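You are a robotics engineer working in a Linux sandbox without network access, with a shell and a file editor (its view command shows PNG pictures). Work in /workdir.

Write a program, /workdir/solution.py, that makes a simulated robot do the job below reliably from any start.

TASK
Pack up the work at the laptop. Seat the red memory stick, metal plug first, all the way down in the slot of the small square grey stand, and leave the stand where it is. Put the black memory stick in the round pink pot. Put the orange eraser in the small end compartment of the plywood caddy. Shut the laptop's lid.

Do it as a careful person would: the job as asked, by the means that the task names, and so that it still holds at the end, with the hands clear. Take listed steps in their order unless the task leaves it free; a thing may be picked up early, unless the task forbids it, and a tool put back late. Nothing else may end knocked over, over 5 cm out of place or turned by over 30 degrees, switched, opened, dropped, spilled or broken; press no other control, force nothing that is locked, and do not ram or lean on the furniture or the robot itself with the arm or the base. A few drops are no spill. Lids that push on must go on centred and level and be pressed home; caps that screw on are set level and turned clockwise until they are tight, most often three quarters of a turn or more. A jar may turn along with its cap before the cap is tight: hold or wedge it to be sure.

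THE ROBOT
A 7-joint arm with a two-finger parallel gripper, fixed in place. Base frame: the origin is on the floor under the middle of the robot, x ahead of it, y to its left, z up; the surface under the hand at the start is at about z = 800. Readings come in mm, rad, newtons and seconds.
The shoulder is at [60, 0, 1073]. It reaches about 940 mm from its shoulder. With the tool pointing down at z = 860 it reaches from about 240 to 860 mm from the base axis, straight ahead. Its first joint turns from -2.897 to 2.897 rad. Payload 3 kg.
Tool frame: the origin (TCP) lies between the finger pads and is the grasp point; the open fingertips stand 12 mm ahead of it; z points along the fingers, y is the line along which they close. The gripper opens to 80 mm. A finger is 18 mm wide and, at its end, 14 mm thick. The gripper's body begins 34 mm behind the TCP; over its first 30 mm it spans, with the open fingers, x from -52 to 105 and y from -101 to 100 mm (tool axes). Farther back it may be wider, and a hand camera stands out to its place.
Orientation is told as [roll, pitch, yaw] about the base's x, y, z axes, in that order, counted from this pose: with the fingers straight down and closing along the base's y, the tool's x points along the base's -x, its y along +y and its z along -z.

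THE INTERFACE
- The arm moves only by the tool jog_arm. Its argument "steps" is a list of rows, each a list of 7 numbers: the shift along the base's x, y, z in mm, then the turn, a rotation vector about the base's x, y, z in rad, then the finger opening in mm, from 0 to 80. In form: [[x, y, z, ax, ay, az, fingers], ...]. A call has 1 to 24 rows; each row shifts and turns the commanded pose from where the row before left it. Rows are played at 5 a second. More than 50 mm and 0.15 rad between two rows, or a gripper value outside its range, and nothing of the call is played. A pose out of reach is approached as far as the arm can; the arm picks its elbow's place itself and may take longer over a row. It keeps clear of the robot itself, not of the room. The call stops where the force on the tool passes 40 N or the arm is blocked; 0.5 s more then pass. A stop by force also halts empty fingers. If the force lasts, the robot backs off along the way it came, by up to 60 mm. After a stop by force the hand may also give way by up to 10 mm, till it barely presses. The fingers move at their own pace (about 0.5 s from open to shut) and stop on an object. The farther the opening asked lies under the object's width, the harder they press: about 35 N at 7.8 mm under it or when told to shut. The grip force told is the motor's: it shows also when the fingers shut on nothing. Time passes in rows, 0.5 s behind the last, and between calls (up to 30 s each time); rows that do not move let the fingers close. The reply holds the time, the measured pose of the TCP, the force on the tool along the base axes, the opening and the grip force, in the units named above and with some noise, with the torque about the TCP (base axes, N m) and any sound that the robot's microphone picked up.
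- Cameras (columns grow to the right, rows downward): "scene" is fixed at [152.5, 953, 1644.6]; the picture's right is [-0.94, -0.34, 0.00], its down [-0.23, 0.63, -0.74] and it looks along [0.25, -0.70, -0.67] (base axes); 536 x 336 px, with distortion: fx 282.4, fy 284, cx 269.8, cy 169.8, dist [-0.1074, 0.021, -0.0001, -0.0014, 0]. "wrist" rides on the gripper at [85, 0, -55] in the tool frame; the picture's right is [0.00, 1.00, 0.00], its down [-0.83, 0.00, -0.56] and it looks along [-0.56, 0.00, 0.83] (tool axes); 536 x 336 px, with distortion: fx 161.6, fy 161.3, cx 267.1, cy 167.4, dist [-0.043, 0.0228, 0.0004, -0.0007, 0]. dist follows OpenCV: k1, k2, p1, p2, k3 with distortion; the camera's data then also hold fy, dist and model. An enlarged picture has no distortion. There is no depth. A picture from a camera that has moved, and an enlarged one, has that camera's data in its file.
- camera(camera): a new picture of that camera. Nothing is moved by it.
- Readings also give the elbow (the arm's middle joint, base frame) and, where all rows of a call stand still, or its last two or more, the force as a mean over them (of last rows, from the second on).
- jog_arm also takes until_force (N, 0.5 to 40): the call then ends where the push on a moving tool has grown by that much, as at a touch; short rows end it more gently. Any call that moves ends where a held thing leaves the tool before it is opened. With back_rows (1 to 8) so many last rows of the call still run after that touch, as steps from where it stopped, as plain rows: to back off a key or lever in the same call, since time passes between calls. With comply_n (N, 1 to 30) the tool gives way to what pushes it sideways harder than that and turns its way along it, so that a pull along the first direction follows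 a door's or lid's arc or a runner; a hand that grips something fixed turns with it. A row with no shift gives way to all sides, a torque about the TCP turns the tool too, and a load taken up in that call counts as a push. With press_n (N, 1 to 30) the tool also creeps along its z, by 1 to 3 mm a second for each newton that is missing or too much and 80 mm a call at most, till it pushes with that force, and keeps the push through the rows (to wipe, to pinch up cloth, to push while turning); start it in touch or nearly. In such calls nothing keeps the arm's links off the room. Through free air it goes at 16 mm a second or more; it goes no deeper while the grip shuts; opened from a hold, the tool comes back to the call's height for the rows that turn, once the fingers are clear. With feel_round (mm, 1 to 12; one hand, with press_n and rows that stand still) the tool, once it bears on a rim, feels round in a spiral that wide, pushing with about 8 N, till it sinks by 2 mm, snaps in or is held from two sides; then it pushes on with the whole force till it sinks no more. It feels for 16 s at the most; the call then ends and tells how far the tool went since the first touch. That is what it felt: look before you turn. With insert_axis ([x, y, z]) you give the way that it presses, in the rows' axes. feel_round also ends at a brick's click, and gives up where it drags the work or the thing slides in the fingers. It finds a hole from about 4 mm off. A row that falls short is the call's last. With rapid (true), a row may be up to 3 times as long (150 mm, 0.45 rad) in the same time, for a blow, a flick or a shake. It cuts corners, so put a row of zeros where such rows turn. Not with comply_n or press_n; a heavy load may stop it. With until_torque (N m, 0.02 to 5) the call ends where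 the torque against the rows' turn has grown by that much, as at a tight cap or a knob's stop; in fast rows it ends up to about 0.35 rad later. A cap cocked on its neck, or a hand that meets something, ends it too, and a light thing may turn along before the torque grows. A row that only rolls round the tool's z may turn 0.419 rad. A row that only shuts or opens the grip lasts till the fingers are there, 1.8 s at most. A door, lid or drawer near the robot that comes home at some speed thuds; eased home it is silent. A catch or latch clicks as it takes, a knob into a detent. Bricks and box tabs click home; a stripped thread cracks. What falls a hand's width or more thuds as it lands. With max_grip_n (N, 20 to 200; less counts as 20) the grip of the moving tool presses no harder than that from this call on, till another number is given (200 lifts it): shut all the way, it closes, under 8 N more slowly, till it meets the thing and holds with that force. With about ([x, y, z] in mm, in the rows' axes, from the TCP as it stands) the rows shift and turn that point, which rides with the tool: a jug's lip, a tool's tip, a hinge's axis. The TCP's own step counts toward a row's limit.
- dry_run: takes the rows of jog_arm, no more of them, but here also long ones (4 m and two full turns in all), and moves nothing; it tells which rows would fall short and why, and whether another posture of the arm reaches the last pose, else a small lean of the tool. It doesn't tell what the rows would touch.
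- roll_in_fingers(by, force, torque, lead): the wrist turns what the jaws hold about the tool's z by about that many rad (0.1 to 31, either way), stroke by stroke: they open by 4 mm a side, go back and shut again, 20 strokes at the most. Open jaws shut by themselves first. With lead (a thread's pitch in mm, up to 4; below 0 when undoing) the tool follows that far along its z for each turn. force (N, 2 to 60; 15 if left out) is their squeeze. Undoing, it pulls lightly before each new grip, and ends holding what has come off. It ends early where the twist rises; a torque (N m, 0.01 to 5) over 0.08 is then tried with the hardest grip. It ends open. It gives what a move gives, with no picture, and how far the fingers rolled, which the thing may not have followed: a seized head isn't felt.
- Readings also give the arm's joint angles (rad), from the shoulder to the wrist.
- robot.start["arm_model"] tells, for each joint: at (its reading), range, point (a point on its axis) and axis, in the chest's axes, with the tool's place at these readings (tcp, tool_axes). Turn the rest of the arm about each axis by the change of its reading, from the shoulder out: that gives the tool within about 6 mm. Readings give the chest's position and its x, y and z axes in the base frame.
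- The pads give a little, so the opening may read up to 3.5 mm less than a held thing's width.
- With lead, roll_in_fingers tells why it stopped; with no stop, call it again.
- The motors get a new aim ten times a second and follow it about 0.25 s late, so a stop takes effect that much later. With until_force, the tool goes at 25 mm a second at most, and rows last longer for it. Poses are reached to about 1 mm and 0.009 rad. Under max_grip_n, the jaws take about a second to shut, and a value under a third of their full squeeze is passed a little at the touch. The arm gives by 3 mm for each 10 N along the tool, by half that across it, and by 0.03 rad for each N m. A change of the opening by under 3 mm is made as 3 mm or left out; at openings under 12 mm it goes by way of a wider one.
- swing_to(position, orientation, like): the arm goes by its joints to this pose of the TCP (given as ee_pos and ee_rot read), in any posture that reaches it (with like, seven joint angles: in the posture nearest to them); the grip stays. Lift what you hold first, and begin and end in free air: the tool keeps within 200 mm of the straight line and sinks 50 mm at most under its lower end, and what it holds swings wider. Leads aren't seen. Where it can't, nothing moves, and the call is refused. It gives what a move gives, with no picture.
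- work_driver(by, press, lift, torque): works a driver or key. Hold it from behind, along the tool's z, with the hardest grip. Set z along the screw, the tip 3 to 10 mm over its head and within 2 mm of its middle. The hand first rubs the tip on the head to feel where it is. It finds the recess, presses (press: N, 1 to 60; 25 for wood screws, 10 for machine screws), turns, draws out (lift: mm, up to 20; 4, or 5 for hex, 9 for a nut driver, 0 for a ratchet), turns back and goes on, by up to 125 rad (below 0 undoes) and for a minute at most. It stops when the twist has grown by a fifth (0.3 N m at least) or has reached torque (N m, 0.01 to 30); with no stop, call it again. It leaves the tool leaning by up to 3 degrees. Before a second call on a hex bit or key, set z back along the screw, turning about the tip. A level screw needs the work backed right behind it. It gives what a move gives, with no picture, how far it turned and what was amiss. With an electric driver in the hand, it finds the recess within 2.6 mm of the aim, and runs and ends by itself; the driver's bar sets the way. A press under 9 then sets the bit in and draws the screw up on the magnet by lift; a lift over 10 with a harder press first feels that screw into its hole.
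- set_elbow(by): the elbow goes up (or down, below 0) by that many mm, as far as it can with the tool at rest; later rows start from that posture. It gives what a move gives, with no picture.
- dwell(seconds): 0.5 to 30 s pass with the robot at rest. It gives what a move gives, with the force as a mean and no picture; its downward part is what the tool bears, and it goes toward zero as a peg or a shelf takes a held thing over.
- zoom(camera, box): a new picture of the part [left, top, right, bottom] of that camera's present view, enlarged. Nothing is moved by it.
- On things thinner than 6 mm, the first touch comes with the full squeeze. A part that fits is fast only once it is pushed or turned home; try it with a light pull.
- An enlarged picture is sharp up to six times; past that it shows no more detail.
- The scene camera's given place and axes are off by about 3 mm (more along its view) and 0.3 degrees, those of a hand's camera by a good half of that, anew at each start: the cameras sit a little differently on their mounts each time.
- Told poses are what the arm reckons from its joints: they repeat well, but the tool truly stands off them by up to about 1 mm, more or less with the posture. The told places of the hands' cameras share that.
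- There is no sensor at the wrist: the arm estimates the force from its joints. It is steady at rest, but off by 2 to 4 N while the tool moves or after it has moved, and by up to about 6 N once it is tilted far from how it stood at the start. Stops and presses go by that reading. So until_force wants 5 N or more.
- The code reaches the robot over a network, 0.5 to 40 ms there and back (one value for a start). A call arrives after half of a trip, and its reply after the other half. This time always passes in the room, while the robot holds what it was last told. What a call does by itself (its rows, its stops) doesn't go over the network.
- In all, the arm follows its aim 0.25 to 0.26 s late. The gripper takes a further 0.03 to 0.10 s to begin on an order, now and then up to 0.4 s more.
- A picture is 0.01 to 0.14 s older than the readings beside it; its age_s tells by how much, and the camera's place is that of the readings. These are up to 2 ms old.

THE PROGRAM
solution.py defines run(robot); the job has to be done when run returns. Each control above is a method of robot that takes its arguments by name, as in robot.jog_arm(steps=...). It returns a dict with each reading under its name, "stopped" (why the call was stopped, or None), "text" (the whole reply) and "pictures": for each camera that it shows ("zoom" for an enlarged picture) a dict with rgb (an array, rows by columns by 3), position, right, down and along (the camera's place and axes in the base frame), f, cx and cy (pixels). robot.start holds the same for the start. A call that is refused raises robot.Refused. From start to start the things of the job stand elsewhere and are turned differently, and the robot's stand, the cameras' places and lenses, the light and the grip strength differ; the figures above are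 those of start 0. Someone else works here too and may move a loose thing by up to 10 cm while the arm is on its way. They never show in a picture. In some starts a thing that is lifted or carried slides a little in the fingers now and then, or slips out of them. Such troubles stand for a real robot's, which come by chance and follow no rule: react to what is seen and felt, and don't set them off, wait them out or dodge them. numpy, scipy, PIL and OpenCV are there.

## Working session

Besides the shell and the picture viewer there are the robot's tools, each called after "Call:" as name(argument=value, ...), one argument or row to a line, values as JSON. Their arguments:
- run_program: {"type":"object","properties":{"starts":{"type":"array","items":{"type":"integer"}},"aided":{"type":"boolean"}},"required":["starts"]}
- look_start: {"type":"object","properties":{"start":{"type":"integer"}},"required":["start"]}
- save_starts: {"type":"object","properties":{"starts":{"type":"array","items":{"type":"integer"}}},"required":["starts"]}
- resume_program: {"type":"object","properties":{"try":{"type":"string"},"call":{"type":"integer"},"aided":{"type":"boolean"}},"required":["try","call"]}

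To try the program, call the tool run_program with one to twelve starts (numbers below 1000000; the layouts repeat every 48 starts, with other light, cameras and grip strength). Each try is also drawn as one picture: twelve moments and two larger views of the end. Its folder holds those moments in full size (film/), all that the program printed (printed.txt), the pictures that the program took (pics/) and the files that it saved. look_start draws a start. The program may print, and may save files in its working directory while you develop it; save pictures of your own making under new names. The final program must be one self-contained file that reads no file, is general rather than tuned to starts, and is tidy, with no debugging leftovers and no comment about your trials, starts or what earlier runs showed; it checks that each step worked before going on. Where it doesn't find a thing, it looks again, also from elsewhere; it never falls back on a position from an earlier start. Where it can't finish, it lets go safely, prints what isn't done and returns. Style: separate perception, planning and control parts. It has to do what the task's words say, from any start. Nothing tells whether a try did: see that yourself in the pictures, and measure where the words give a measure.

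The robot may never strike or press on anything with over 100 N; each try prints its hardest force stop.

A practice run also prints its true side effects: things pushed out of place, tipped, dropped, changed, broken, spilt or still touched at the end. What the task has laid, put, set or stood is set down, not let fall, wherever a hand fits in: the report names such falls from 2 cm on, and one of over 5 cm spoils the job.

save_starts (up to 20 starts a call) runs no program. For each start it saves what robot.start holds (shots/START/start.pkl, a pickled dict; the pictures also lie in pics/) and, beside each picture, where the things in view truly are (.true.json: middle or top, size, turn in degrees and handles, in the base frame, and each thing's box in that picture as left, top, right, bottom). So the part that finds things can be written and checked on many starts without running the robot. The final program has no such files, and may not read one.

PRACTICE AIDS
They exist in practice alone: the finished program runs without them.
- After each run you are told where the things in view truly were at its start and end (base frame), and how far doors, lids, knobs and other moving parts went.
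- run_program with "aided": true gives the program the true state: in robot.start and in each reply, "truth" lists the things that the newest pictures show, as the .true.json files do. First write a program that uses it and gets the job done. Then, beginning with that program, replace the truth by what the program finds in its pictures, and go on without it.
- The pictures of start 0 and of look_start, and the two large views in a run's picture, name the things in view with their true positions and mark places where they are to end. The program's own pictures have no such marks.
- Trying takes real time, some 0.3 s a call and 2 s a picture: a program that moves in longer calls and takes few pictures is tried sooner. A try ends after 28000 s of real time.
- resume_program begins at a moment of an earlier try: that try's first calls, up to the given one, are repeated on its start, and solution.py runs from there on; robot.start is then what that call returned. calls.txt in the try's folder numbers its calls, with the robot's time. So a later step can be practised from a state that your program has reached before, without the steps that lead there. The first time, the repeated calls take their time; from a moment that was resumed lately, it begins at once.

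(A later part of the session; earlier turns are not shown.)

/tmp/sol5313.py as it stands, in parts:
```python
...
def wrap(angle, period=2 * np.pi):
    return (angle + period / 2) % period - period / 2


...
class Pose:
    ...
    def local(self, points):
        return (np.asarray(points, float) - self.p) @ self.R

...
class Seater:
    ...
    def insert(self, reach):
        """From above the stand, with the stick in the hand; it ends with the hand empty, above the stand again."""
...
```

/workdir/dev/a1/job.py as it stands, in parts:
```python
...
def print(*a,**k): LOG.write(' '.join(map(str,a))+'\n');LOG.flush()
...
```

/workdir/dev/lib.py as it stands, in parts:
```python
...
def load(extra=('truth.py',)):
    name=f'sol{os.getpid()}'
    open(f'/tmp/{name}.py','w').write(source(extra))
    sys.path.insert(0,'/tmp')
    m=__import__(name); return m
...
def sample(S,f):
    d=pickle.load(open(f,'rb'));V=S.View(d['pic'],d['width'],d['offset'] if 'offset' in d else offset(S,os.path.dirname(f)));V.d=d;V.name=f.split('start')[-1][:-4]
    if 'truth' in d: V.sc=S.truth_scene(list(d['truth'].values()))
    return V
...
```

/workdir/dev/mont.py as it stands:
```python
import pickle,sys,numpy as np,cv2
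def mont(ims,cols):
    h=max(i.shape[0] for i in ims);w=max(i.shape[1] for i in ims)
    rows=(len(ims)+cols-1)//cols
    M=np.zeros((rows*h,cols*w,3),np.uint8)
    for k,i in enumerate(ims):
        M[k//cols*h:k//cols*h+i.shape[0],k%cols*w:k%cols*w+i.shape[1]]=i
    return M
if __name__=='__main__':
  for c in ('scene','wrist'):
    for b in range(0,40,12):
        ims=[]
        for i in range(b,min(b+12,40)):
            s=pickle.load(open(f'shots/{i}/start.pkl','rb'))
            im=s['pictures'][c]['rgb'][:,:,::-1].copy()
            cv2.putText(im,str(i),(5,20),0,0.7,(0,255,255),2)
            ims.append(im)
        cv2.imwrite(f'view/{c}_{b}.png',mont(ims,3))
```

```bash
cd /workdir && cat src/63_seat.py src/70_job.py; cat dev/dbg.py dev/sum.py dev/truth.py dev/mk.py dev/lib.py dev/res.py
```

```text
class Seater:
    """Puts the red stick's plug into the slot. The arm doesn't place as finely as the slot asks, so the stick is
    leaned: one corner of its plug dips into the slot, is drawn against the slot's corner, and guides the rest in."""
    INSETS = (1.4, 1.9, 0.9) * 2      # how far inside the slot's corner the plug's is aimed, try by try
    ENTERED, HOME = 1.3, 10.3

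    def __init__(self, hand):
        self.hand, self.arm, self.scene = hand, hand.arm, hand.scene

    def insert(self, reach):
        """From above the stand, with the stick in the hand; it ends with the hand empty, above the stand again."""
        try:
            top = self._feel_top(reach)
            for inset in self.INSETS:
                self._lean_in(SLOT_CORNERS[reach.index], inset)
                if top - self.arm.tool.p[2] > self.ENTERED:
                    break
            else:
                raise NoWay("the plug doesn't go into the slot")
        except NoWay:
            self.hand.move_out(reach)
            raise
        self._push_in(top)
        self.hand.let_go(reach, open_for(self.hand.load.width))
        self.scene.put(RED_STICK.name, seated_stick(self.scene.poses["stand"]))

    def _feel_top(self, reach):
        """Rests the plug on the stand just beyond the slot, as the camera sees it. Tells the tool's height there."""
        stand = self.scene.poses["stand"]
        beyond = -9 * stand.R[:, 1] * np.sign(stand.R[:, 1] @ reach.tool.R[:, 0])
        above = reach.tool.shifted(beyond + (PLUG_LENGTH + 9) * UP)
        free = self.arm.line(above, step=8, until_force=8) and self.arm.shift(-18 * UP, step=1, until_force=6)
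        self.hand.check_hold()
        if free:
            raise NoWay("the stand is not under the plug")
        return self.arm.tool.p[2]

    def _lean_in(self, corner, inset):
        """From a touch on the stand's top, one try at the slot; it ends with the plug resting, in the slot or not."""
        stand = self.scene.poses["stand"]
        sight = sight_plug(self.arm.close_up(stand.p, 36), stand, self.hand.load.in_tool)
        if sight is None:
            raise NoWay("the stand is not where it was")
        stand, tip = sight
        self.scene.put("stand", Pose.flat(*stand.p[:2], TABLE + STAND_HEIGHT, stand.yaw))
        tool_in_tip = Pose.flat(*tip.p, stand.yaw + wrap(tip.yaw - stand.yaw, np.pi)).inverse() @ self.arm.aim

        def go(past, height, lean=1.0, **options):
            """Tells the height that the corner got to."""
            goal = stand @ corner_first(corner, past, height, lean) @ tool_in_tip
            self.arm.line(goal, **options)
            return height + self.arm.aim.p[2] - goal.p[2]

        self.arm.shift(4 * UP)
        go(-inset, 3, step=4)
        height = go(-inset, -2, step=1, until_force=6)
        go(0.7, height - 0.1, step=1)
        height = go(1.1, min(height - 0.3, -2), step=0.7, until_force=7)
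        go(0.7, height, lean=0, step=1)
        self.arm.shift(-6 * UP, step=1, until_force=6)
        self.hand.check_hold()

    def _push_in(self, top):
        """Pushes harder and harder until the plug has gone all the way."""
        for force in (15, 24, 32):
            self.arm.shift((top - PLUG_LENGTH - 4 - self.arm.aim.p[2]) * UP, step=1, until_force=force)
            if top - self.arm.tool.p[2] > self.HOME:
                return

    def _depth_seen(self):
        stand = self.scene.poses["stand"]
        return plug_depth(self.arm.close_up(stand.p + 10 * UP, 42), stand) or 0.0

    def is_home(self):
        """A look from where the hand has let go."""
        return self._depth_seen() > self.HOME

    def press_home(self):
        """Presses on a stick that stands in the slot until it is all the way down. Tells False if none stands in it."""
        reach = plan_push(self.scene, self.arm.joints)
        self.arm.set_opening(0)
        self.hand.travel(reach)
        depth = self._depth_seen()
        for force, enough in ((28, self.HOME - 0.5), (38, self.HOME - 1.0)):
            if depth < self.ENTERED:
                return False
            self.arm.line(reach.tool.shifted(-8 * UP), step=1.5, until_force=force)
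            self.hand.move_out(reach)
            depth = self._depth_seen()
            if depth > enough:
                return True
        raise NoWay("the red stick doesn't go all the way down")


# ======================================================================================
# The job
# ======================================================================================

class Job:
    """Each step looks at how things stand and does what is next; it tells True once it has seen its result."""
    ROUNDS = 10

    def __init__(self, robot):
        self.arm, self.scene = Arm(robot), Scene()
        self.hand = Hand(self.arm, self.scene)
        self.scout, self.seater = Scout(self.hand), Seater(self.hand)
        self.relocated = set()

    def run(self):
        """Tells what is not done, and why."""
        steps = {"the red stick is not seated in its stand": self.seat_red_stick,
                 "the black stick is not in the pot": self.put_black_stick,
                 "the eraser is not in the caddy's end compartment": self.put_eraser,
                 "the laptop's lid is not shut": self.shut_lid}
        try:
            self.scout.survey()
        except NoWay as reason:
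            return [f"{what}: {reason}" for what in steps]
        reasons = {what: self.persist(step) for what, step in steps.items()}
        return [f"{what}: {reason}" for what, reason in reasons.items() if reason]

    def persist(self, step):
        """Repeats a step until it is done. Tells why it isn't, or None."""
        reasons = ["its result was not seen"]
        for _ in range(self.ROUNDS):
            try:
                if step():
                    return None
            except NoWay as reason:
                reasons.append(str(reason))
                self.free_hand()
                if reasons.count(reasons[-1]) >= (2 if isinstance(reason, NotFound) else 5):
                    break
        return reasons[-1]

    def free_hand(self):
        for _ in range(3):
            with suppress(NoWay):
                return self.hand.get_empty()
        if self.hand.load:
            with suppress(NoWay):
                self.hand.give_up_load()

    # ----- carrying -----

    def pick(self, transfer):
        name = transfer.load.shape.name
        self.arm.set_opening(open_for(transfer.load.width))
        self.hand.travel(transfer.pick)
        if not self.scout.confirms(name):
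            raise NoWay(f"the {name} has been moved")
        self.hand.take(transfer.pick, transfer.load)

    def pick_for(self, shape, plan, fair_cost):
        """Picks a thing up for a transfer, and tells the place planned. If it lies badly for that, it is only
        moved to a better spot, and None is told."""
        transfer = relocation = None
        with suppress(NoWay):
            transfer = plan(self.scene, self.arm.joints)
        if transfer is None or (transfer.cost > fair_cost and shape.name not in self.relocated):
            with suppress(NoWay):
                relocation = plan_relocation(self.scene, shape, self.arm.joints)
        if transfer is None and relocation is None:
            raise NoWay(f"the hand can't get at the {shape.name}")
        self.pick(relocation or transfer)
        if relocation:
            self.hand.set_down(relocation.place)
            self.relocated.add(shape.name)
            return None
        return transfer.place

    def bring_to(self, name, place, plan_place):
        """Carries the load to above a thing, following that thing if it has been moved. Tells the place."""
        for _ in range(4):
            self.hand.travel(place)
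            if self.scout.confirms(name):
                return place
            self.scout.inspect(name)
            place = plan_place(self.scene, self.hand.load, self.arm.joints)
        raise NoWay(f"the {name} doesn't stay in its place")

    def put_into(self, container, shape, plan, plan_place, fair_cost, extra_opening):
        """Tells whether the thing was let go in the container."""
        self.scout.inspect(container)
        self.scout.inspect(shape.name)
        place = self.pick_for(shape, plan, fair_cost)
        if place is None:
            return False
        place = self.bring_to(container, place, plan_place)
        self.hand.move_in(place, slack=10)
        self.scene.leads[shape.name] = [self.hand.let_go(place, self.hand.load.width + extra_opening).p]
        return True

    # ----- the steps -----

    def seat_red_stick(self):
        stick, stand = self.scout.inspect(RED_STICK.name), self.scene.poses.get("stand")
        if not is_upright(stick):
            place = self.pick_for(RED_STICK, plan_red_upright, 22)
            if place:
                self.hand.set_down(place)
            return False
        if stand is None or norm((stick.p - stand.p)[:2]) > 10:
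            self.scout.inspect("stand")
        elif self.seater.press_home():
            return True
        transfer = plan_red_into_stand(self.scene, self.arm.joints)
        self.pick(transfer)
        self.seater.insert(self.bring_to("stand", transfer.place, plan_seat))
        return self.seater.is_home() or self.seater.press_home()

    def put_black_stick(self):
        return (self.put_into("pot", BLACK_STICK, plan_black_into_pot, plan_into_pot, 22, POT_RELEASE)
                and self.scout.sees_inside("pot", POT_HEIGHT * UP, 45, stick_in_pot))

    def put_eraser(self):
        mouth = np.r_[np.mean(COMPARTMENT, 0), CADDY_HEIGHT]
        return (self.put_into("caddy", ERASER, plan_eraser_into_caddy, plan_into_caddy, 20, CADDY_RELEASE)
                and self.scout.sees_inside("caddy", mouth, 65, eraser_in_caddy))

    def shut_lid(self):
        self.scout.inspect_laptop()
        reach, arc = plan_shut_lid(self.scene, self.arm.joints)
        self.arm.set_opening(0)
        self.hand.travel(reach)
        self.hand.move_in(reach, slack=3)
        swept = self.arm.follow(arc[:-1])
        if swept:
            self.arm.line(arc[-1].shifted(-8 * UP), step=0.7, until_force=14)
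            self.scene.lid_angle = 0.0
        pressed_down = swept and self.arm.tool.p[2] - arc[-1].p[2] < 3.5
        self.arm.shift(60 * UP)
        self.scout.inspect_laptop()
        return pressed_down and self.scene.lid_angle < rad(8)


def run(robot):
    undone = Job(robot).run()
    print("Not done: " + "; ".join(undone) if undone else "The job is done.")

# ---- development only: logging round the real program ----
import pickle,time,traceback,sys
LOG=open('log.txt','w');D=type('D',(),dict(T={},clock=0,n=0,calls=0,job=None,pic=None))
def say(*a): LOG.write(f'[{D.clock:.0f}|{D.calls}] '+' '.join(str(np.round(x,2).tolist()) if isinstance(x,(np.ndarray,float)) else str(x) for x in a)+'\n');LOG.flush()
TN={'red stick':'red memory stick','black stick':'memory stick','stand':'memory stick stand','pot':'printed pot','caddy':'plywood caddy'}
def note(r):
    D.clock=r.get('clock',D.clock);t=r.get('truth')
    for x in (t['things'] if isinstance(t,dict) else t or []):
        o=D.T.get(x['name'])
        if o and norm(np.array(o['centre'])-x['centre'])>6 and x['name'] not in D.busy and 'lid' not in x['name'] and 'lead' not in x['name'] and 'pliers' not in x['name']: say('MOVED',x['name'],o['centre'],x['centre'])
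        D.T[x['name']]=x
D.busy=set()
def patch(cls,name):
    def deco(f):
        old=getattr(cls,name) if cls else globals()[name]
        def new(*a,**k): return f(old,*a,**k)
        setattr(cls,name,new) if cls else globals().__setitem__(name,new)
    return deco
@patch(Arm,'_call')
def _(old,self,control,**kw):
    try: r=old(self,control,**kw)
    except NoWay as e: say('REFUSED',control,self.joints,np.array(kw.get('like',0)),np.array(kw.get('position',0)),e);raise
    D.calls+=1
    if D.job and D.job.hand.load: D.busy.add(TN.get(D.job.hand.load.shape.name,'eraser'))
    note(r)
    if r.get('stopped') and 'as much as was asked' not in r['stopped']: say('STOP',control,r['stopped'][:110],r.get('ft_force'))
    if r.get('heard'): say('heard',r['heard'])
    if control in('camera','zoom'):
        f=sys._getframe(2);names=[]
        while f and len(names)<9: names.append(f);f=f.f_back
        fr=[f for f in names if f.f_code.co_name not in('picture','photo','close_up','look_at','new','_','<listcomp>')][0]
        tag=fr.f_code.co_name.strip('_')+'_'+str(fr.f_locals.get('name',fr.f_locals.get('container',''))).split(' ')[0];D.n+=1;l=D.job and D.job.hand.load
        D.pic=f'v{D.n:03d}_{tag}'
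        d=dict(pic=list(r['pictures'].values())[0],width=self.width if kw['camera']=='wrist' else None,load=l and (l.shape.name,l.in_tool.p,l.in_tool.R,l.width),
               poses=D.job and {n:(p.p,p.R) for n,p in D.job.scene.poses.items()})
        d['offset']=getattr(self,'camera_offset',np.zeros(3))*(kw['camera']=='wrist')
        if D.T: d['truth']=dict(D.T)
        pickle.dump(d,open(D.pic+'.pkl','wb'))
    return r
def err(name,pose):
    if not D.T or pose is None: return '' if pose is None else f'at {pose.p.round().tolist()} {np.degrees(pose.yaw):.0f}'
    t=truth_scene(list(D.T.values())).poses.get(name)
    if t is None: return 'no truth'
    k=1 if name in SHAPES else 0
    a=np.degrees(wrap(heading(pose.R[:,k])-heading(t.R[:,k]),np.pi if name=='stand' or is_upright(t) and k else 2*np.pi))
    return f'err {(pose.p-t.p).round(1).tolist()} {0 if name=="pot" else a:.1f}'
@patch(None,'find_loose')
def _(old,view,name,*a):
    p=old(view,name,*a);say(D.pic,'NONE' if p is None else err(name,p));return p
@patch(None,'is_still_at')
def _(old,view,name,*a):
    p=old(view,name,*a);p or say(D.pic,'DOUBT');return p
@patch(None,'find_bench')
def _(old,v):
    p=old(v);say('bench',p and (round(np.degrees(p.yaw),1),round(norm(p.p[:2]))));return p
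@patch(None,'find_lid_angle')
def _(old,v,l):
    a=old(v,l);say(D.pic,err('laptop',l),'lid',np.degrees(a));return a
@patch(None,'sight_plug')
def _(old,v,*a):
    r=old(v,*a);arm=D.job.arm
    say(D.pic,r and r[0].local(r[1].p)[:2]*np.sign(r[0].local(v.camera.p)[1]),r and np.degrees(wrap(r[1].yaw-r[0].yaw,np.pi)),'z',arm.tool.p[2],'lag',r and (r[0].R.T@(arm.tool.p-arm.aim.p))[:2]*np.sign(r[0].local(v.camera.p)[1]));return r
@patch(Seater,'_push_in')
def _(old,self,top):
    st=self.scene.poses['stand'];arm=self.arm
    say('entered',top-arm.tool.p[2],'lag',(st.R.T@(arm.tool.p-arm.aim.p))[:2]*np.sign(st.R[:,1]@arm.tool.R[:,0]));r=old(self,top);say('pushed',top-self.arm.tool.p[2],r);return r
@patch(None,'plug_depth')
def _(old,*a):
    r=old(*a);say(D.pic,r);return r
@patch(Seater,'_lean_in')
def _(old,self,corner,*k):
    z=self.arm.tool.p[2];old(self,corner,*k);say('lean_in',corner,'sank',z-self.arm.tool.p[2])
for n in ('plan_red_upright','plan_red_into_stand','plan_black_into_pot','plan_eraser_into_caddy','plan_relocation'):
    @patch(None,n)
    def _(old,*a,n=n):
        try: t=old(*a)
        except NoWay as e: say(n,'NOWAY',e);raise
        th=t.place.tool@t.load.in_tool
        say(n,'cost %.0f+%.0f gaps %.0f %.0f mid z %.0f'%(t.pick.cost,t.place.cost,t.pick.clearance,t.place.clearance,th.place(t.load.shape.middle)[2]-800));return t
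@patch(Hand,'move_in')
def _(old,self,reach,*a,**k):
    r=old(self,reach,*a,**k);r or say('touch at',self.arm.tool.p-reach.tool.p);return r
@patch(Hand,'let_go')
def _(old,self,reach,*a):
    say('let go',self.load.shape.name,self.arm.tool.p-reach.tool.p);return old(self,reach,*a)
@patch(Scout,'inspect')
def _(old,self,name,*a,**k):
    try: return old(self,name,*a,**k)
    finally: D.busy.discard(TN.get(name,name))
for n in ('seat_red_stick','put_black_stick','put_eraser','shut_lid'):
    @patch(Job,n)
    def _(old,self,n=n):
        try: r=old(self)
        except NoWay as e: say(n,'NOWAY',e);raise
        r and say(n,'DONE');return r
def run(robot):
    note(robot.start);D.job=Job(robot);t=time.process_time()
    try: undone=MAIN(D.job)
    except Exception: say(traceback.format_exc());raise
    say('END',undone,'cpu',time.process_time()-t);print(undone or 'done')
MAIN=Job.run
import sys,glob,re,ast
for r in sorted(glob.glob(f'/workdir/runs/{sys.argv[1]}_*'),key=lambda r:int(r.split('start')[-1])):
    L=open(r+'/log.txt').read().splitlines();o=[];n=sum('sank' in l for l in L)
    for l in L:
        m=re.search(r'inspect_(\w*) err (\[.*\]) (\S+)',l)
        if m:
            e=ast.literal_eval(m[2]);lim={'caddy':5,'laptop_':5,'pot':3}.get(m[1],2.6)
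            if sum(x*x for x in e)**.5>lim or abs(float(m[3]))>2.2 or ('lid' in l and float(l.split()[-1]) not in (0,1,97,98,99,100,101,102,103)): o.append(l)
        elif re.search(r'cost (\d+)\+(\d+)',l):
            a,b=map(int,re.search(r'cost (\d+)\+(\d+)',l).groups());z=int(l.split()[-1])
            if a+b>19 or 'reloc' in l or z>45: o.append(l)
        elif 'depth_seen' in l:
            if l.endswith('None') or float(l.split()[-1])<10.4: o.append(l)
        elif not re.search(r'lean_in|DONE|let go|entered|heard snap|pushed 1[01]|bench \(|END \[\]|inspect_\w* at ',l): o.append(l)
    print('==',r.split('/')[-1],'tries',n,L[-1] if 'END []' in L[-1] else 'FAILED')
    for l in o[:int(sys.argv[2]) if len(sys.argv)>2 else 14]: print('  ',l[:170])
    if len(o)>14: print('   ...',len(o))
def truth_scene(things,scene=None):
    """Scene from the practice truth (development only)."""
    scene=scene or Scene();T={t['name']:t for t in things};P=scene.poses
    for n,sh in (('red memory stick',RED_STICK),('memory stick',BLACK_STICK)):
        if n in T:
            t=T[n];R=turn_z(rad(t['yaw']+90))@(np.eye(3) if t['tilt']>45 else PLUG_DOWN)
            P[sh.name]=Pose(np.array(t['centre'])-R@sh.middle,R)
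    if 'eraser' in T:
        t=T['eraser'];R=turn_z(rad(t['yaw']));P['eraser']=Pose(np.array(t['centre'])-R@ERASER.middle,R)
    for n,k,z in (('memory stick stand','stand',816),('printed pot','pot',800),('plywood caddy','caddy',800)):
        if n in T: P[k]=Pose.flat(*T[n]['centre'][:2],z,rad(T[n]['yaw']))
    if 'laptop lid' in T:
        L=T['laptop lid'];P['laptop']=Pose.flat(*L['pivot'],np.arctan2(-L['axis'][0],L['axis'][1]));scene.lid_angle=rad(L['now'])
        P['bench']=P['laptop']@Pose.flat(385,0,-12,0)
        if scene.plan is None:
            scene.wall_fittings=[Box.spanning(P['laptop'],(319,376,98),(385,466,196))]+[Box.spanning(P['bench'],(-d,575,a),(0,2000,b)) for a,_,b,d in WALL_BANDS[1:]]
            o=np.array([-500.,-900]);x,y=np.meshgrid(o[0]+5*np.arange(340),o[1]+5*np.arange(420),indexing='ij')
            u,v,_=np.moveaxis(P['laptop'].local(np.stack([x,y,0*x],-1)),-1,0)
            flat=((abs(u-36)<120)&(abs(v-442)<123))|((abs(u-50)<120)&(abs(v-820)<123));low=((abs(u+3)<50)&(abs(v-617)<35))
            tall=(u>175)&(v>570)&(u<385)
            D=lambda m:5*ndimage.distance_transform_edt(~m)
            scene.plan=FloorPlan(o,5.,D(flat|low|tall|(u<-337)|(u>385)),[(D(low),838.),(D(tall),905.),(D((v<-450)&(u>-250)),1400.)])
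    return scene
import sys; sys.path.insert(0,'/workdir/dev')
from lib import *
open('/workdir/solution.py','w').write(source(sys.argv[1:]))
import glob,sys,pickle,json,os
def source(extra=()):
    return ''.join(open(f).read() for f in sorted(glob.glob('/workdir/src/*.py'))+['/workdir/dev/'+e for e in extra])
def load(extra=('truth.py',)):
    name=f'sol{os.getpid()}'
    open(f'/tmp/{name}.py','w').write(source(extra))
    sys.path.insert(0,'/tmp')
    m=__import__(name); return m
def things(i):
    return [t for c in ('scene','wrist') for t in json.load(open(f'/workdir/shots/{i}/pics/000_{c}.true.json'))['things']]
def start(i): return pickle.load(open(f'/workdir/shots/{i}/start.pkl','rb'))
OFF={}
def offset(S,r):
    import numpy as np
    if r not in OFF: OFF[r]=np.median([S.camera_offset(S.View(pickle.load(open(f,'rb'))['pic'],80.)) for f in sorted(glob.glob(r+'/v00[1-4]*.pkl'))],0)
    return OFF[r]
def sample(S,f):
    d=pickle.load(open(f,'rb'));V=S.View(d['pic'],d['width'],d['offset'] if 'offset' in d else offset(S,os.path.dirname(f)));V.d=d;V.name=f.split('start')[-1][:-4]
    if 'truth' in d: V.sc=S.truth_scene(list(d['truth'].values()))
    return V
def show(ims,cols,scale=1.0,names=None):
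    import cv2; from mont import mont
    o=[]
    for k,i in enumerate(ims):
        i=cv2.resize(i[:,:,::-1].copy(),None,fx=scale,fy=scale,interpolation=cv2.INTER_AREA if scale<1 else cv2.INTER_CUBIC)
        if names: cv2.putText(i,str(names[k]),(3,12),0,.42,(255,0,255),1)
        o.append(i)
    h=max(i.shape[0] for i in o);w=max(i.shape[1] for i in o)
    o=[cv2.copyMakeBorder(i,0,h-i.shape[0],0,w-i.shape[1],0) for i in o]
    cv2.imwrite('/workdir/view/a.png',mont(o,cols))

def restore(robot,f):
    """Job with the scene of a saved picture (development only)."""
    note(robot.start);d=pickle.load(open(f,'rb'));job=D.job=Job(robot)
    ts=truth_scene(list(d['truth'].values()));job.scene.plan,job.scene.wall_fittings=ts.plan,ts.wall_fittings
    for n,(p,R) in d['poses'].items(): job.scene.put(n,Pose(p,R))
    job.arm.camera_offset=d['offset']
    if d['load']:
        n,p,R,w=d['load'];job.hand.load=Load(SHAPES[n],Pose(p,R),w);job.arm.opening=0.
    return job
```

```bash
cd /workdir && for s in 15 25; do echo == $s; cat runs/023_start$s/log.txt | cut -c1-200; cat runs/023_start$s/calls.txt | cut -c1-160| head -40; ls runs/023_start$s; done
```

```text
== 15
[0|3] bench (np.float64(89.6), 1021)
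[14|18] END ['the red stick is not seated in its stand: the hand has no room', 'the black stick is not in the pot: the hand has no room', "the eraser is not in the caddy's end compartment: the hand ha
1 0.0 s camera
2 0.0 s camera
3 0.1 s camera
4 2.0 s swing_to
5 3.6 s swing_to
6 3.6 s camera
7 5.2 s jog_arm
8 5.2 s camera
9 6.7 s swing_to
10 8.1 s swing_to
11 8.1 s camera
12 9.6 s jog_arm
13 9.7 s camera
14 11.4 s swing_to
15 12.8 s swing_to
16 12.8 s camera
17 14.3 s jog_arm
18 14.3 s camera
calls.txt
film
film.png
log.txt
pics
printed.txt
solution.py
v001_init_.pkl
v002_survey_.pkl
v003_survey_.pkl
v004_sweep_.pkl
v005_sweep_.pkl
v006_sweep_.pkl
v007_sweep_.pkl
v008_sweep_.pkl
v009_sweep_.pkl
== 25
[0|3] bench (np.float64(45.1), 999)
[17|22] bench None
[33|37] END ['the red stick is not seated in its stand: the hand has no room', 'the black stick is not in the pot: the hand has no room', "the eraser is not in the caddy's end compartment: the hand ha
1 0.0 s camera
2 0.0 s camera
3 0.1 s camera
4 1.9 s swing_to
5 3.5 s swing_to
6 3.5 s camera
7 5.0 s jog_arm
8 5.0 s camera
9 6.6 s swing_to
10 8.1 s swing_to
11 8.1 s camera
12 9.6 s jog_arm
13 9.6 s camera
14 11.2 s swing_to
15 11.2 s camera
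16 12.8 s jog_arm
17 12.8 s camera
18 14.3 s swing_to
19 15.8 s swing_to
20 15.8 s camera
21 17.3 s jog_arm
22 17.3 s camera
23 20.4 s swing_to
24 21.9 s swing_to
25 21.9 s camera
26 23.4 s jog_arm
27 23.4 s camera
28 24.9 s swing_to
29 26.4 s swing_to
30 26.4 s camera
31 27.9 s jog_arm
32 27.9 s camera
33 29.6 s swing_to
34 31.3 s swing_to
35 31.3 s camera
36 32.8 s jog_arm
37 32.9 s camera
calls.txt
film
film.png
log.txt
pics
printed.txt
solution.py
v001_init_.pkl
v002_survey_.pkl
v003_survey_.pkl
v004_sweep_.pkl
v005_sweep_.pkl
v006_sweep_.pkl
v007_sweep_.pkl
v008_sweep_.pkl
v009_sweep_.pkl
v010_sweep_.pkl
v011_sweep_.pkl
v012_sweep_.pkl
v013_sweep_.pkl
v014_sweep_.pkl
v015_sweep_.pkl
v016_sweep_.pkl
v017_sweep_.pkl
```

```bash
cd /workdir && for s in 20 22; do echo == $s; cat runs/023_start$s/log.txt | cut -c1-170 | head -60; done; cat dev/pv.py
```

```text
== 20
[0|3] bench (np.float64(0.2), 994)
[16|21] bench (np.float64(0.1), 1002)
[27|23] v012_inspect_laptop_ err [3.7, -1.1, 0.0] 0.2 lid 99.0
[32|26] v013_inspect_caddy err [-0.3, 2.4, 0.0] -0.6
[35|29] v014_inspect_pot err [-1.1, 0.4, 0.0] 0.0
[40|32] v015_inspect_stand err [-0.2, 0.2, -0.0] -0.3
[42|34] v016_inspect_eraser err [-0.1, 0.4, 0.0] 0.1
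[44|36] v017_inspect_black err [0.4, -0.2, 0.0] 0.3
[46|38] v018_inspect_red err [0.5, -0.1, 0.0] 0.2
[51|40] v019_inspect_red err [0.6, 0.0, 0.0] 0.3
[51|40] plan_red_upright cost 1+4 gaps 9 7 mid z 25
[75|54] let go red stick [0.43, 0.67, -0.6]
[81|58] v021_inspect_red err [-0.7, -0.5, 0.0] -0.4
[86|61] v022_inspect_stand err [-0.8, -0.1, -0.0] -0.2
[86|61] plan_red_into_stand cost 0+0 gaps 55 55 mid z 29
[99|72] v025_lean_in_ [-0.53, -9.43] 0.14 z 857.7 lag [-0.41, 0.1]
[109|79] lean_in [1, 1, 0] sank 5.1
[109|79] entered 5.1 lag [-1.25, -0.36]
[111|80] heard snap
[111|80] pushed 11.0 None
[111|80] let go red stick [1.28, 1.72, 1.7]
[113|81] MOVED memory stick stand [412.0, 77.0, 808.0] [405.0, 74.0, 808.0]
[115|83] v026_depth_seen_ None
[118|86] v027_depth_seen_ None
[120|88] v028_inspect_red err [-1.4, 0.1, -5.0] -0.1
[121|90] v029_depth_seen_ None
[121|90] plan_red_into_stand cost 0+0 gaps 13 55 mid z 29
[129|96] MOVED memory stick stand [404.0, 73.0, 808.0] [403.0, 73.0, 853.0]
[130|97] MOVED memory stick stand [403.0, 73.0, 853.0] [410.0, 75.0, 862.0]
[130|98] v031_confirms_stand DOUBT
[131|99] MOVED memory stick stand [410.0, 75.0, 862.0] [388.0, 131.0, 902.0]
[131|100] v032_inspect_stand NONE
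[133|102] MOVED memory stick stand [387.0, 132.0, 902.0] [361.0, 215.0, 902.0]
[133|103] v034_inspect_stand NONE
[135|104] MOVED memory stick stand [361.0, 215.0, 902.0] [321.0, 212.0, 902.0]
[135|105] v035_inspect_stand NONE
[137|106] MOVED memory stick stand [321.0, 212.0, 902.0] [511.0, 170.0, 1043.0]
[138|107] MOVED memory stick stand [511.0, 170.0, 1043.0] [617.0, 0.0, 1220.0]
[140|109] MOVED memory stick stand [617.0, 0.0, 1220.0] [523.0, -150.0, 1158.0]
[142|110] MOVED memory stick stand [523.0, -150.0, 1158.0] [365.0, -191.0, 1117.0]
[143|112] MOVED memory stick stand [365.0, -191.0, 1117.0] [418.0, 32.0, 1117.0]
[145|114] MOVED memory stick stand [418.0, 32.0, 1117.0] [328.0, 241.0, 1118.0]
[148|116] MOVED memory stick stand [328.0, 241.0, 1118.0] [317.0, 120.0, 902.0]
[148|117] v040_inspect_stand NONE
[151|118] MOVED memory stick stand [317.0, 120.0, 902.0] [513.0, -128.0, 901.0]
[151|119] v041_inspect_stand NONE
[154|120] MOVED memory stick stand [513.0, -128.0, 901.0] [539.0, 112.0, 910.0]
[155|121] MOVED memory stick stand [539.0, 112.0, 910.0] [439.0, 344.0, 918.0]
[157|122] MOVED memory stick stand [439.0, 344.0, 918.0] [308.0, 502.0, 902.0]
[157|123] v042_inspect_stand NONE
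[160|124] MOVED memory stick stand [308.0, 502.0, 902.0] [551.0, 293.0, 900.0]
[162|125] MOVED memory stick stand [551.0, 293.0, 900.0] [644.0, -20.0, 898.0]
[162|126] v043_inspect_stand NONE
[164|127] MOVED memory stick stand [644.0, -20.0, 898.0] [667.0, 61.0, 1073.0]
[166|128] MOVED memory stick stand [667.0, 61.0, 1073.0] [589.0, 172.0, 1220.0]
[168|130] MOVED memory stick stand [589.0, 172.0, 1220.0] [546.0, -1.0, 1155.0]
[169|131] MOVED memory stick stand [546.0, -1.0, 1155.0] [410.0, -87.0, 1117.0]
[170|133] MOVED memory stick stand [410.0, -87.0, 1117.0] [391.0, 142.0, 1116.0]
[172|135] MOVED memory stick stand [391.0, 142.0, 1116.0] [240.0, 312.0, 1117.0]
[175|137] MOVED memory stick stand [240.0, 312.0, 1117.0] [376.0, 411.0, 1131.0]
== 22
[0|3] bench (np.float64(-0.0), 943)
[18|21] bench (np.float64(-0.1), 946)
[31|25] v012_inspect_laptop_ err [0.5, -0.3, 0.0] -0.1 lid 99.0
[37|28] v013_inspect_caddy err [-5.2, -0.2, 0.0] -0.0
[39|30] v014_inspect_pot err [0.3, 0.0, 0.0] 0.0
[42|32] v015_inspect_stand err [-0.1, -0.0, -0.0] 0.6
[46|35] v016_inspect_eraser err [0.2, 0.2, 0.0] 0.3
[52|39] v017_inspect_black err [1.5, -0.3, 0.0] -0.1
[55|41] v018_inspect_red err [1.2, -0.2, 0.0] 0.2
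[59|43] v019_inspect_red err [1.3, -0.1, 0.0] 0.4
[59|43] plan_red_upright cost 2+4 gaps 21 7 mid z 25
[74|52] REFUSED swing_to [1.27, 0.06, -0.39, 2.69, 1.34, -0.21, -0.55] [1.04, 0.1, -0.38, 2.52, 1.23, 0.56, -0.05] [422.42, 315.64, 893.08] the robot refused to move (it 
[74|52] seat_red_stick NOWAY the arm didn't get through
[84|57] let go red stick [-0.4, 0.4, -0.62]
[91|62] v021_inspect_red err [-0.9, 1.1, 0.0] 0.6
[91|62] plan_red_upright cost 0+3 gaps 21 7 mid z 25
[113|75] let go red stick [-0.2, 0.24, -1.57]
[118|79] v023_inspect_red err [-0.3, 0.2, 0.0] 0.1
[121|81] v024_inspect_stand err [-0.7, 0.7, -0.0] 0.7
[121|81] plan_red_into_stand cost 0+0 gaps 55 48 mid z 29
[142|94] v027_lean_in_ [-0.06, -9.8] 0.2 z 857.2 lag [0.01, 0.34]
[152|101] lean_in [1, -1, 0] sank 3.8
[152|101] entered 3.8 lag [-0.66, 0.65]
[157|103] heard snap
[157|103] pushed 11.1 None
[157|103] let go red stick [3.09, 0.38, 1.1]
[162|106] v028_depth_seen_ None
[164|109] v029_depth_seen_ None
[168|112] v030_inspect_red err [0.2, 1.2, -5.0] 0.2
[171|115] v031_depth_seen_ None
[171|115] plan_red_into_stand cost 0+0 gaps 13 48 mid z 29
[179|121] MOVED memory stick stand [437.0, 43.0, 808.0] [437.0, 44.0, 853.0]
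[180|122] MOVED memory stick stand [437.0, 44.0, 853.0] [432.0, 38.0, 862.0]
[180|123] v033_confirms_stand DOUBT
[182|124] MOVED memory stick stand [432.0, 38.0, 862.0] [419.0, 70.0, 881.0]
[184|125] MOVED memory stick stand [419.0, 70.0, 881.0] [407.0, 96.0, 902.0]
[184|126] v034_inspect_stand NONE
[186|128] MOVED memory stick stand [407.0, 96.0, 902.0] [400.0, 1.0, 902.0]
[186|129] v036_inspect_stand NONE
[188|130] MOVED memory stick stand [400.0, 1.0, 902.0] [419.0, 195.0, 901.0]
[188|131] v037_inspect_stand NONE
[190|132] MOVED memory stick stand [419.0, 195.0, 901.0] [565.0, 124.0, 1049.0]
[192|133] MOVED memory stick stand [565.0, 124.0, 1049.0] [618.0, 0.0, 1221.0]
[193|135] MOVED memory stick stand [618.0, 0.0, 1221.0] [525.0, -152.0, 1158.0]
[195|136] MOVED memory stick stand [525.0, -152.0, 1158.0] [366.0, -191.0, 1117.0]
[197|138] MOVED memory stick stand [366.0, -191.0, 1117.0] [419.0, 31.0, 1117.0]
[199|140] MOVED memory stick stand [419.0, 31.0, 1117.0] [328.0, 242.0, 1117.0]
[202|142] MOVED memory stick stand [328.0, 242.0, 1117.0] [423.0, 387.0, 1119.0]
[203|143] MOVED memory stick stand [423.0, 387.0, 1119.0] [479.0, 545.0, 1043.0]
[205|144] MOVED memory stick stand [479.0, 545.0, 1043.0] [474.0, 681.0, 903.0]
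[205|145] v042_inspect_stand NONE
[208|146] MOVED memory stick stand [474.0, 680.0, 903.0] [354.0, 553.0, 903.0]
[210|147] MOVED memory stick stand [354.0, 553.0, 903.0] [510.0, 261.0, 919.0]
[212|148] MOVED memory stick stand [510.0, 261.0, 919.0] [443.0, -11.0, 901.0]
[212|149] v043_inspect_stand NONE
[216|150] MOVED memory stick stand [443.0, -11.0, 901.0] [484.0, 135.0, 914.0]
[217|151] MOVED memory stick stand [484.0, 135.0, 914.0] [650.0, 315.0, 907.0]
[219|152] MOVED memory stick stand [650.0, 315.0, 907.0] [732.0, 511.0, 911.0]
[220|153] MOVED memory stick stand [732.0, 511.0, 911.0] [752.0, 527.0, 891.0]
[220|153] MOVED beaker of water [800.0, 535.0, 847.0] [806.0, 538.0, 847.0]
import sys,cv2,pickle,os
sys.path.insert(0,'/workdir/dev')
from mont import mont
cols=int(sys.argv[1]); sc=float(sys.argv[2]);ims=[]
for f in sys.argv[3:]:
    i=pickle.load(open(f,'rb'))['pic']['rgb'][:,:,::-1].copy()
    i=cv2.resize(i,(int(536*sc),int(332*sc)),interpolation=cv2.INTER_CUBIC if sc>1 else cv2.INTER_AREA)
    cv2.putText(i,f.split('start')[-1][:-4],(3,12),0,.42,(255,0,255),1);ims.append(i)
cv2.imwrite('/workdir/view/a.png',mont(ims,cols))
```

```bash
cd /workdir && export OMP_NUM_THREADS=1 OPENBLAS_NUM_THREADS=1; python3 dev/pv.py 3 0.9 runs/023_start20/v025* runs/023_start20/v026* runs/023_start20/v027* runs/023_start22/v027* runs/023_start22/v028* runs/023_start22/v029*
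```

```text
(no output)
```

View /workdir/view/a.png

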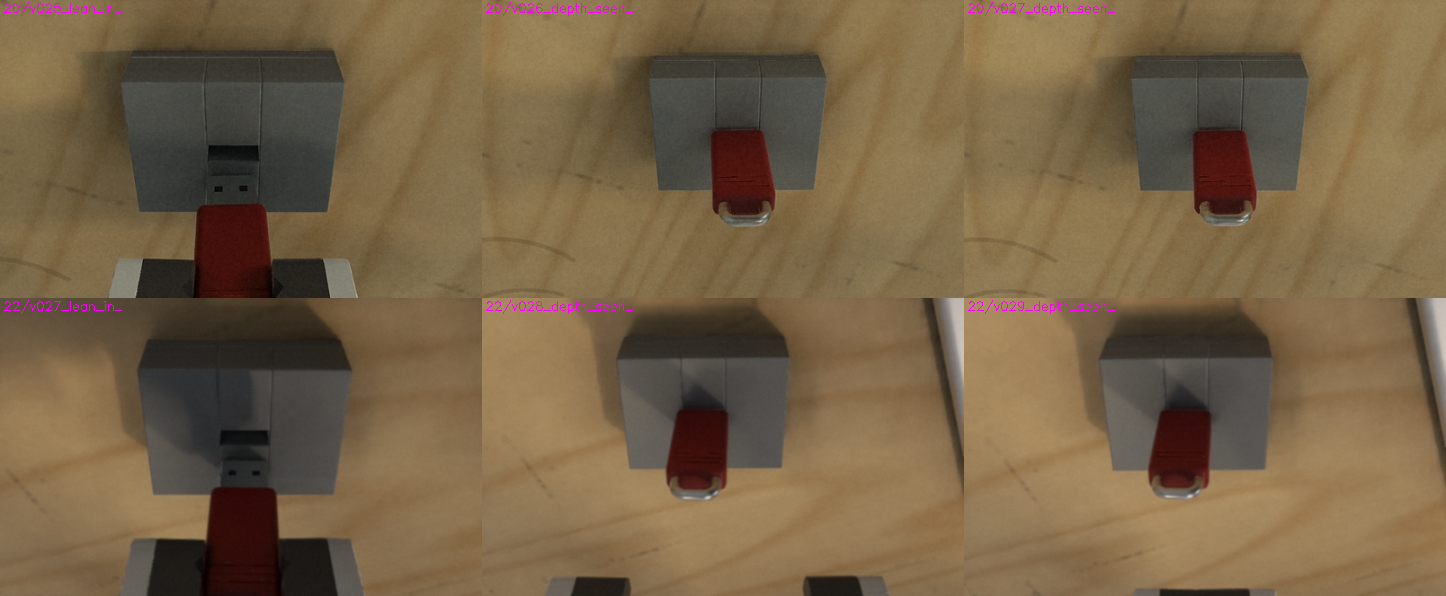

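```bash
cd /workdir && export OMP_NUM_THREADS=1 OPENBLAS_NUM_THREADS=1; cat > dev/q3.py <<'E'
import sys;sys.path.insert(0,'/workdir/dev')
from lib import *
import numpy as np
S=load()
for r in sorted(glob.glob('/workdir/runs/02[23]_*')):
    a=sorted(glob.glob(r+'/v*lean_in*'));b=sorted(glob.glob(r+'/v*depth_seen*'))
    if not a or not b: continue
    A,B=sample(S,a[0]),sample(S,b[0])
    sa,sb=A.sc.poses['stand'],B.sc.poses['stand']
    L=[l.split('] ',1)[1] for l in open(r+'/log.txt') if 'entered' in l or 'lean_in [' in l or 'let go red' in l]
    print(r[-11:],sa.local(sb.p)[:2].round(1),np.degrees(S.wrap(sb.yaw-sa.yaw)).round(1),'toolx',(sa.R.T@A.tool.R[:,0]).round(1),[l.strip() for l in L[-3:]])
E
python3 dev/q3.py; sed -n 70,84p runs/023_start20/calls.txt
```

```text
/022_start1 [-1.8  2.6] 0.0 toolx [ 0.   0.9 -0.3] ['lean_in [-1, 1, 0] sank 5.4', 'entered 5.4 lag [-0.23, -0.07]', 'let go red stick [0.18, -2.64, 0.53]']
022_start10 [-1.   0.2] 0.0 toolx [-0. -1.  0.] ['lean_in [1, -1, 0] sank 5.5', 'entered 5.5 lag [-0.09, -0.41]', 'let go red stick [-0.07, 0.74, 1.1]']
022_start14 [ 1.9 -1.1] 1.0 toolx [-0.  1.  0.] ['lean_in [1, -1, 0] sank 5.3', 'entered 5.3 lag [0.82, -0.79]', 'let go red stick [2.28, -0.23, 4.5]']
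/022_start2 [-2.  -0.3] 0.0 toolx [-0.  1.  0.] ['lean_in [-1, -1, 0] sank 3.6', 'entered 3.6 lag [-0.61, 0.38]', 'let go red stick [3.01, -0.63, 1.4]']
/022_start8 [-0.7 -0.7] -1.0 toolx [ 0.  1. -0.] ['lean_in [-1, -1, 0] sank 2.2', 'entered 2.2 lag [0.35, -0.17]', 'let go red stick [0.84, -0.13, 1.1]']
023_start16 [ 2.2 -0.2] 0.0 toolx [-0.  1.  0.] ['lean_in [1, -1, 0] sank 5.6', 'entered 5.6 lag [0.87, -0.07]', 'let go red stick [2.46, 0.93, 4.5]']
023_start17 [1. 0.] 1.0 toolx [-0.  1. -0.] ['lean_in [1, -1, 0] sank 2.3', 'entered 2.3 lag [-0.48, 0.01]', 'let go red stick [0.46, 1.04, 1.6]']
023_start18 [ 0.  -1.4] -1.0 toolx [0.  1.  0.2] ['lean_in [-1, -1, 0] sank 5.2', 'entered 5.2 lag [-0.06, -0.63]', 'let go red stick [1.77, 0.15, 1.01]']
023_start19 [-1.7 -1.4] 0.0 toolx [-0.  -0.9 -0.5] ['lean_in [1, 1, 0] sank 3.3', 'entered 3.3 lag [0.15, -0.52]', 'let go red stick [2.04, 1.88, 2.87]']
023_start20 [ 6.  -1.2] 1.0 toolx [-0.  1.  0.] ['entered 5.1 lag [-1.25, -0.36]', 'let go red stick [1.28, 1.72, 1.7]', 'let go red stick [0.6, 0.5, -0.1]']
023_start21 [-0.8  0.6] 0.0 toolx [-0. -1.  0.] ['lean_in [1, -1, 0] sank 4.5', 'entered 4.5 lag [0.06, -0.91]', 'let go red stick [1.82, 0.85, 1.0]']
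023_start22 [ 6.6 -2.6] 1.0 toolx [ 0. -1. -0.] ['let go red stick [3.09, 0.38, 1.1]', 'let go red stick [-0.1, -0.2, 0.9]', 'let go red stick [-0.7, -0.3, 0.2]']
023_start23 [0.8 1.2] 0.0 toolx [ 0.  -1.   0.2] ['lean_in [-1, -1, 0] sank 4.9', 'entered 4.9 lag [-0.94, -0.31]', 'let go red stick [2.52, 0.27, 1.31]']
023_start24 [ 0.3 -0.9] 0.0 toolx [-0.  1. -0.] ['lean_in [1, -1, 0] sank 3.7', 'entered 3.7 lag [-0.07, -0.1]', 'let go red stick [2.75, -0.52, 1.0]']
/023_start6 [ 1.7 -2.3] 0.0 toolx [-0. -1. -0.] ['lean_in [-1, 1, 0] sank 3.6', 'entered 3.8 lag [-0.38, 0.81]', 'let go red stick [0.37, -1.49, 5.1]']
70 96.5 s jog_arm
71 99.3 s jog_arm
72 99.3 s zoom
73 100.1 s jog_arm
74 101.2 s jog_arm
75 102.7 s jog_arm
76 103.8 s jog_arm
77 104.5 s jog_arm
78 107.2 s jog_arm
79 108.9 s jog_arm
80 111.0 s jog_arm
81 112.8 s jog_arm
82 115.4 s jog_arm
83 115.4 s zoom
84 116.8 s jog_arm
```

```bash
cd /workdir && cat > dev/ex9.py <<'E'
def run(robot):
    def st(r):
        t=[x for x in r['truth']['things']] if isinstance(r.get('truth'),dict) else r.get('truth') or []
        return [(x['centre'],x.get('yaw'),x.get('tilt')) for x in t if 'stand' in x['name'] or 'red mem' in x['name']]
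    r=robot.start
    print(r['text'][:900])
    print(r['ee_pos'],r['ft_force'],r['wrist_torque'],r['width'],st(r))
    for w in MODE:
        r=robot.jog_arm(steps=[[0,0,w[0],0,0,0,w[1]]]+[[0,0,0,0,0,0,w[1]]]*2)
        print(w,r['ee_pos'],r['ft_force'],r['wrist_torque'],r['width'],st(r))
MODE=[(0,0),(0,18),(0,24),(0,34)]
E
python3 dev/mk.py ex9.py
```

```text
(no output)
```

Call:
resume_program(
  try="023_start20",
  call=80,
  aided=true,
)

```text
start 20: the program ran to its end; ended at 117 s after 4 calls; force stops 0; side effects: none; picture: runs/024_start20/film.png
truly, at the start (base frame, mm): red memory stick middle [396.0, 160.0, 804.0], turned -90.0 degrees; memory stick stand middle [411.0, 75.0, 808.0], turned -158.0 degrees; memory stick middle [376.0, 280.0, 804.0], turned -90.0 degrees; printed pot middle [421.0, 525.0, 822.0], turned -37.0 degrees; eraser middle [565.0, 31.0, 806.0], turned -44.0 degrees; plywood caddy middle [858.0, 165.0, 833.0], turned 94.0 degrees; laptop lid middle [631.0, -236.0, 919.0], turned to 100.0 degrees (shut 0.0, open 125.0)
truly, at the end (base frame, mm): red memory stick middle [412.0, 76.0, 830.0], turned -159.0 degrees; memory stick stand middle [412.0, 76.0, 808.0], turned -159.0 degrees; memory stick middle [376.0, 280.0, 804.0], turned -90.0 degrees; printed pot middle [421.0, 525.0, 822.0], turned -37.0 degrees; eraser middle [565.0, 31.0, 806.0], turned -44.0 degrees; plywood caddy middle [858.0, 165.0, 833.0], turned 94.0 degrees; laptop lid middle [631.0, -236.0, 919.0], turned to 100.0 degrees (shut 0.0, open 125.0); clean print sheet middle [648.0, 205.0, 801.0], turned -90.0 degrees; laptop middle [504.0, -236.0, 805.0], turned -90.0 degrees; sponge middle [610.0, 380.0, 816.0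]; short coiled lead middle [859.0, 83.0, 826.0], turned 164.0 degrees
truly, parts that move: laptop lid turns from 0 (shut) to 125 (open) degrees: 100 at the start, 100 to 100 on the way, 100 at the end; pliers handle turns from 0 (shut) to 28 (open) degrees: 0 at the start, 0 to 0 on the way, 0 at the end
clock: 111.0
ee_pos: [411.5, 76.5, 846.8]
ee_rot: [0.0, -0.002, 1.948]
ft_force: [-0.4, -0.9, 15.5]
wrist_torque: [0.03, 0.2, -0.02]
width: 15.2
grip_force: 27.6
joint angles: [0.204, -0.033, 0.01, 2.852, 0.003, 0.325, -1.737]
elbow: [129.9, 15.1, 1392.1]
joints allow a turn about the tool's z of: [3.665, -1.92]
chest position: [-0.3, 0.0, 1072.9]
chest axes: [[1.0, 0.0, 0.0002], [0.0, 1.0, 0.0], [-0.0002, 0.0, 1.0]]
heard: snap
[411.5, 76.5, 846.8] [-0.4, -0.9, 15.5] [0.03, 0.2, -0.02] 15.2 [([412.0, 76.0, 830.0], -158.0, 2), ([412.0, 77.0, 808.0], -158.0, 0)]
(0, 0) [411.5, 76.5, 846.8] [-0.1, -0.8, 15.3] [0.03, 0.2, -0.03] 15.2 [([412.0, 76.0, 830.0], -158.0, 1), ([412.0, 77.0, 808.0], -158.0, 0)]
(0, 18) [411.3, 76.5, 846.7] [1.4, 0.2, 1.4] [-0.14, 0.15, -0.07] 18.2 [([412.0, 76.0, 830.0], -159.0, 0), ([412.0, 76.0, 808.0], -159.0, 0)]
(0, 24) [411.3, 76.4, 846.7] [1.4, 0.2, 1.5] [-0.13, 0.16, -0.08] 24.3 [([412.0, 76.0, 830.0], -159.0, 0), ([412.0, 76.0, 808.0], -159.0, 0)]
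(0, 34) [411.3, 76.4, 846.7] [1.4, 0.2, 1.4] [-0.14, 0.15, -0.08] 34.2 [([412.0, 76.0, 830.0], -159.0, 0), ([412.0, 76.0, 808.0], -159.0, 0)]
```

```bash
cd /workdir && export OMP_NUM_THREADS=1 OPENBLAS_NUM_THREADS=1; python3 dev/pv.py 3 0.9 runs/023_start25/v002* runs/023_start25/v004* runs/023_start25/v005* runs/023_start25/v006* runs/023_start25/v008* runs/023_start25/v010*
```

```text
(no output)
```

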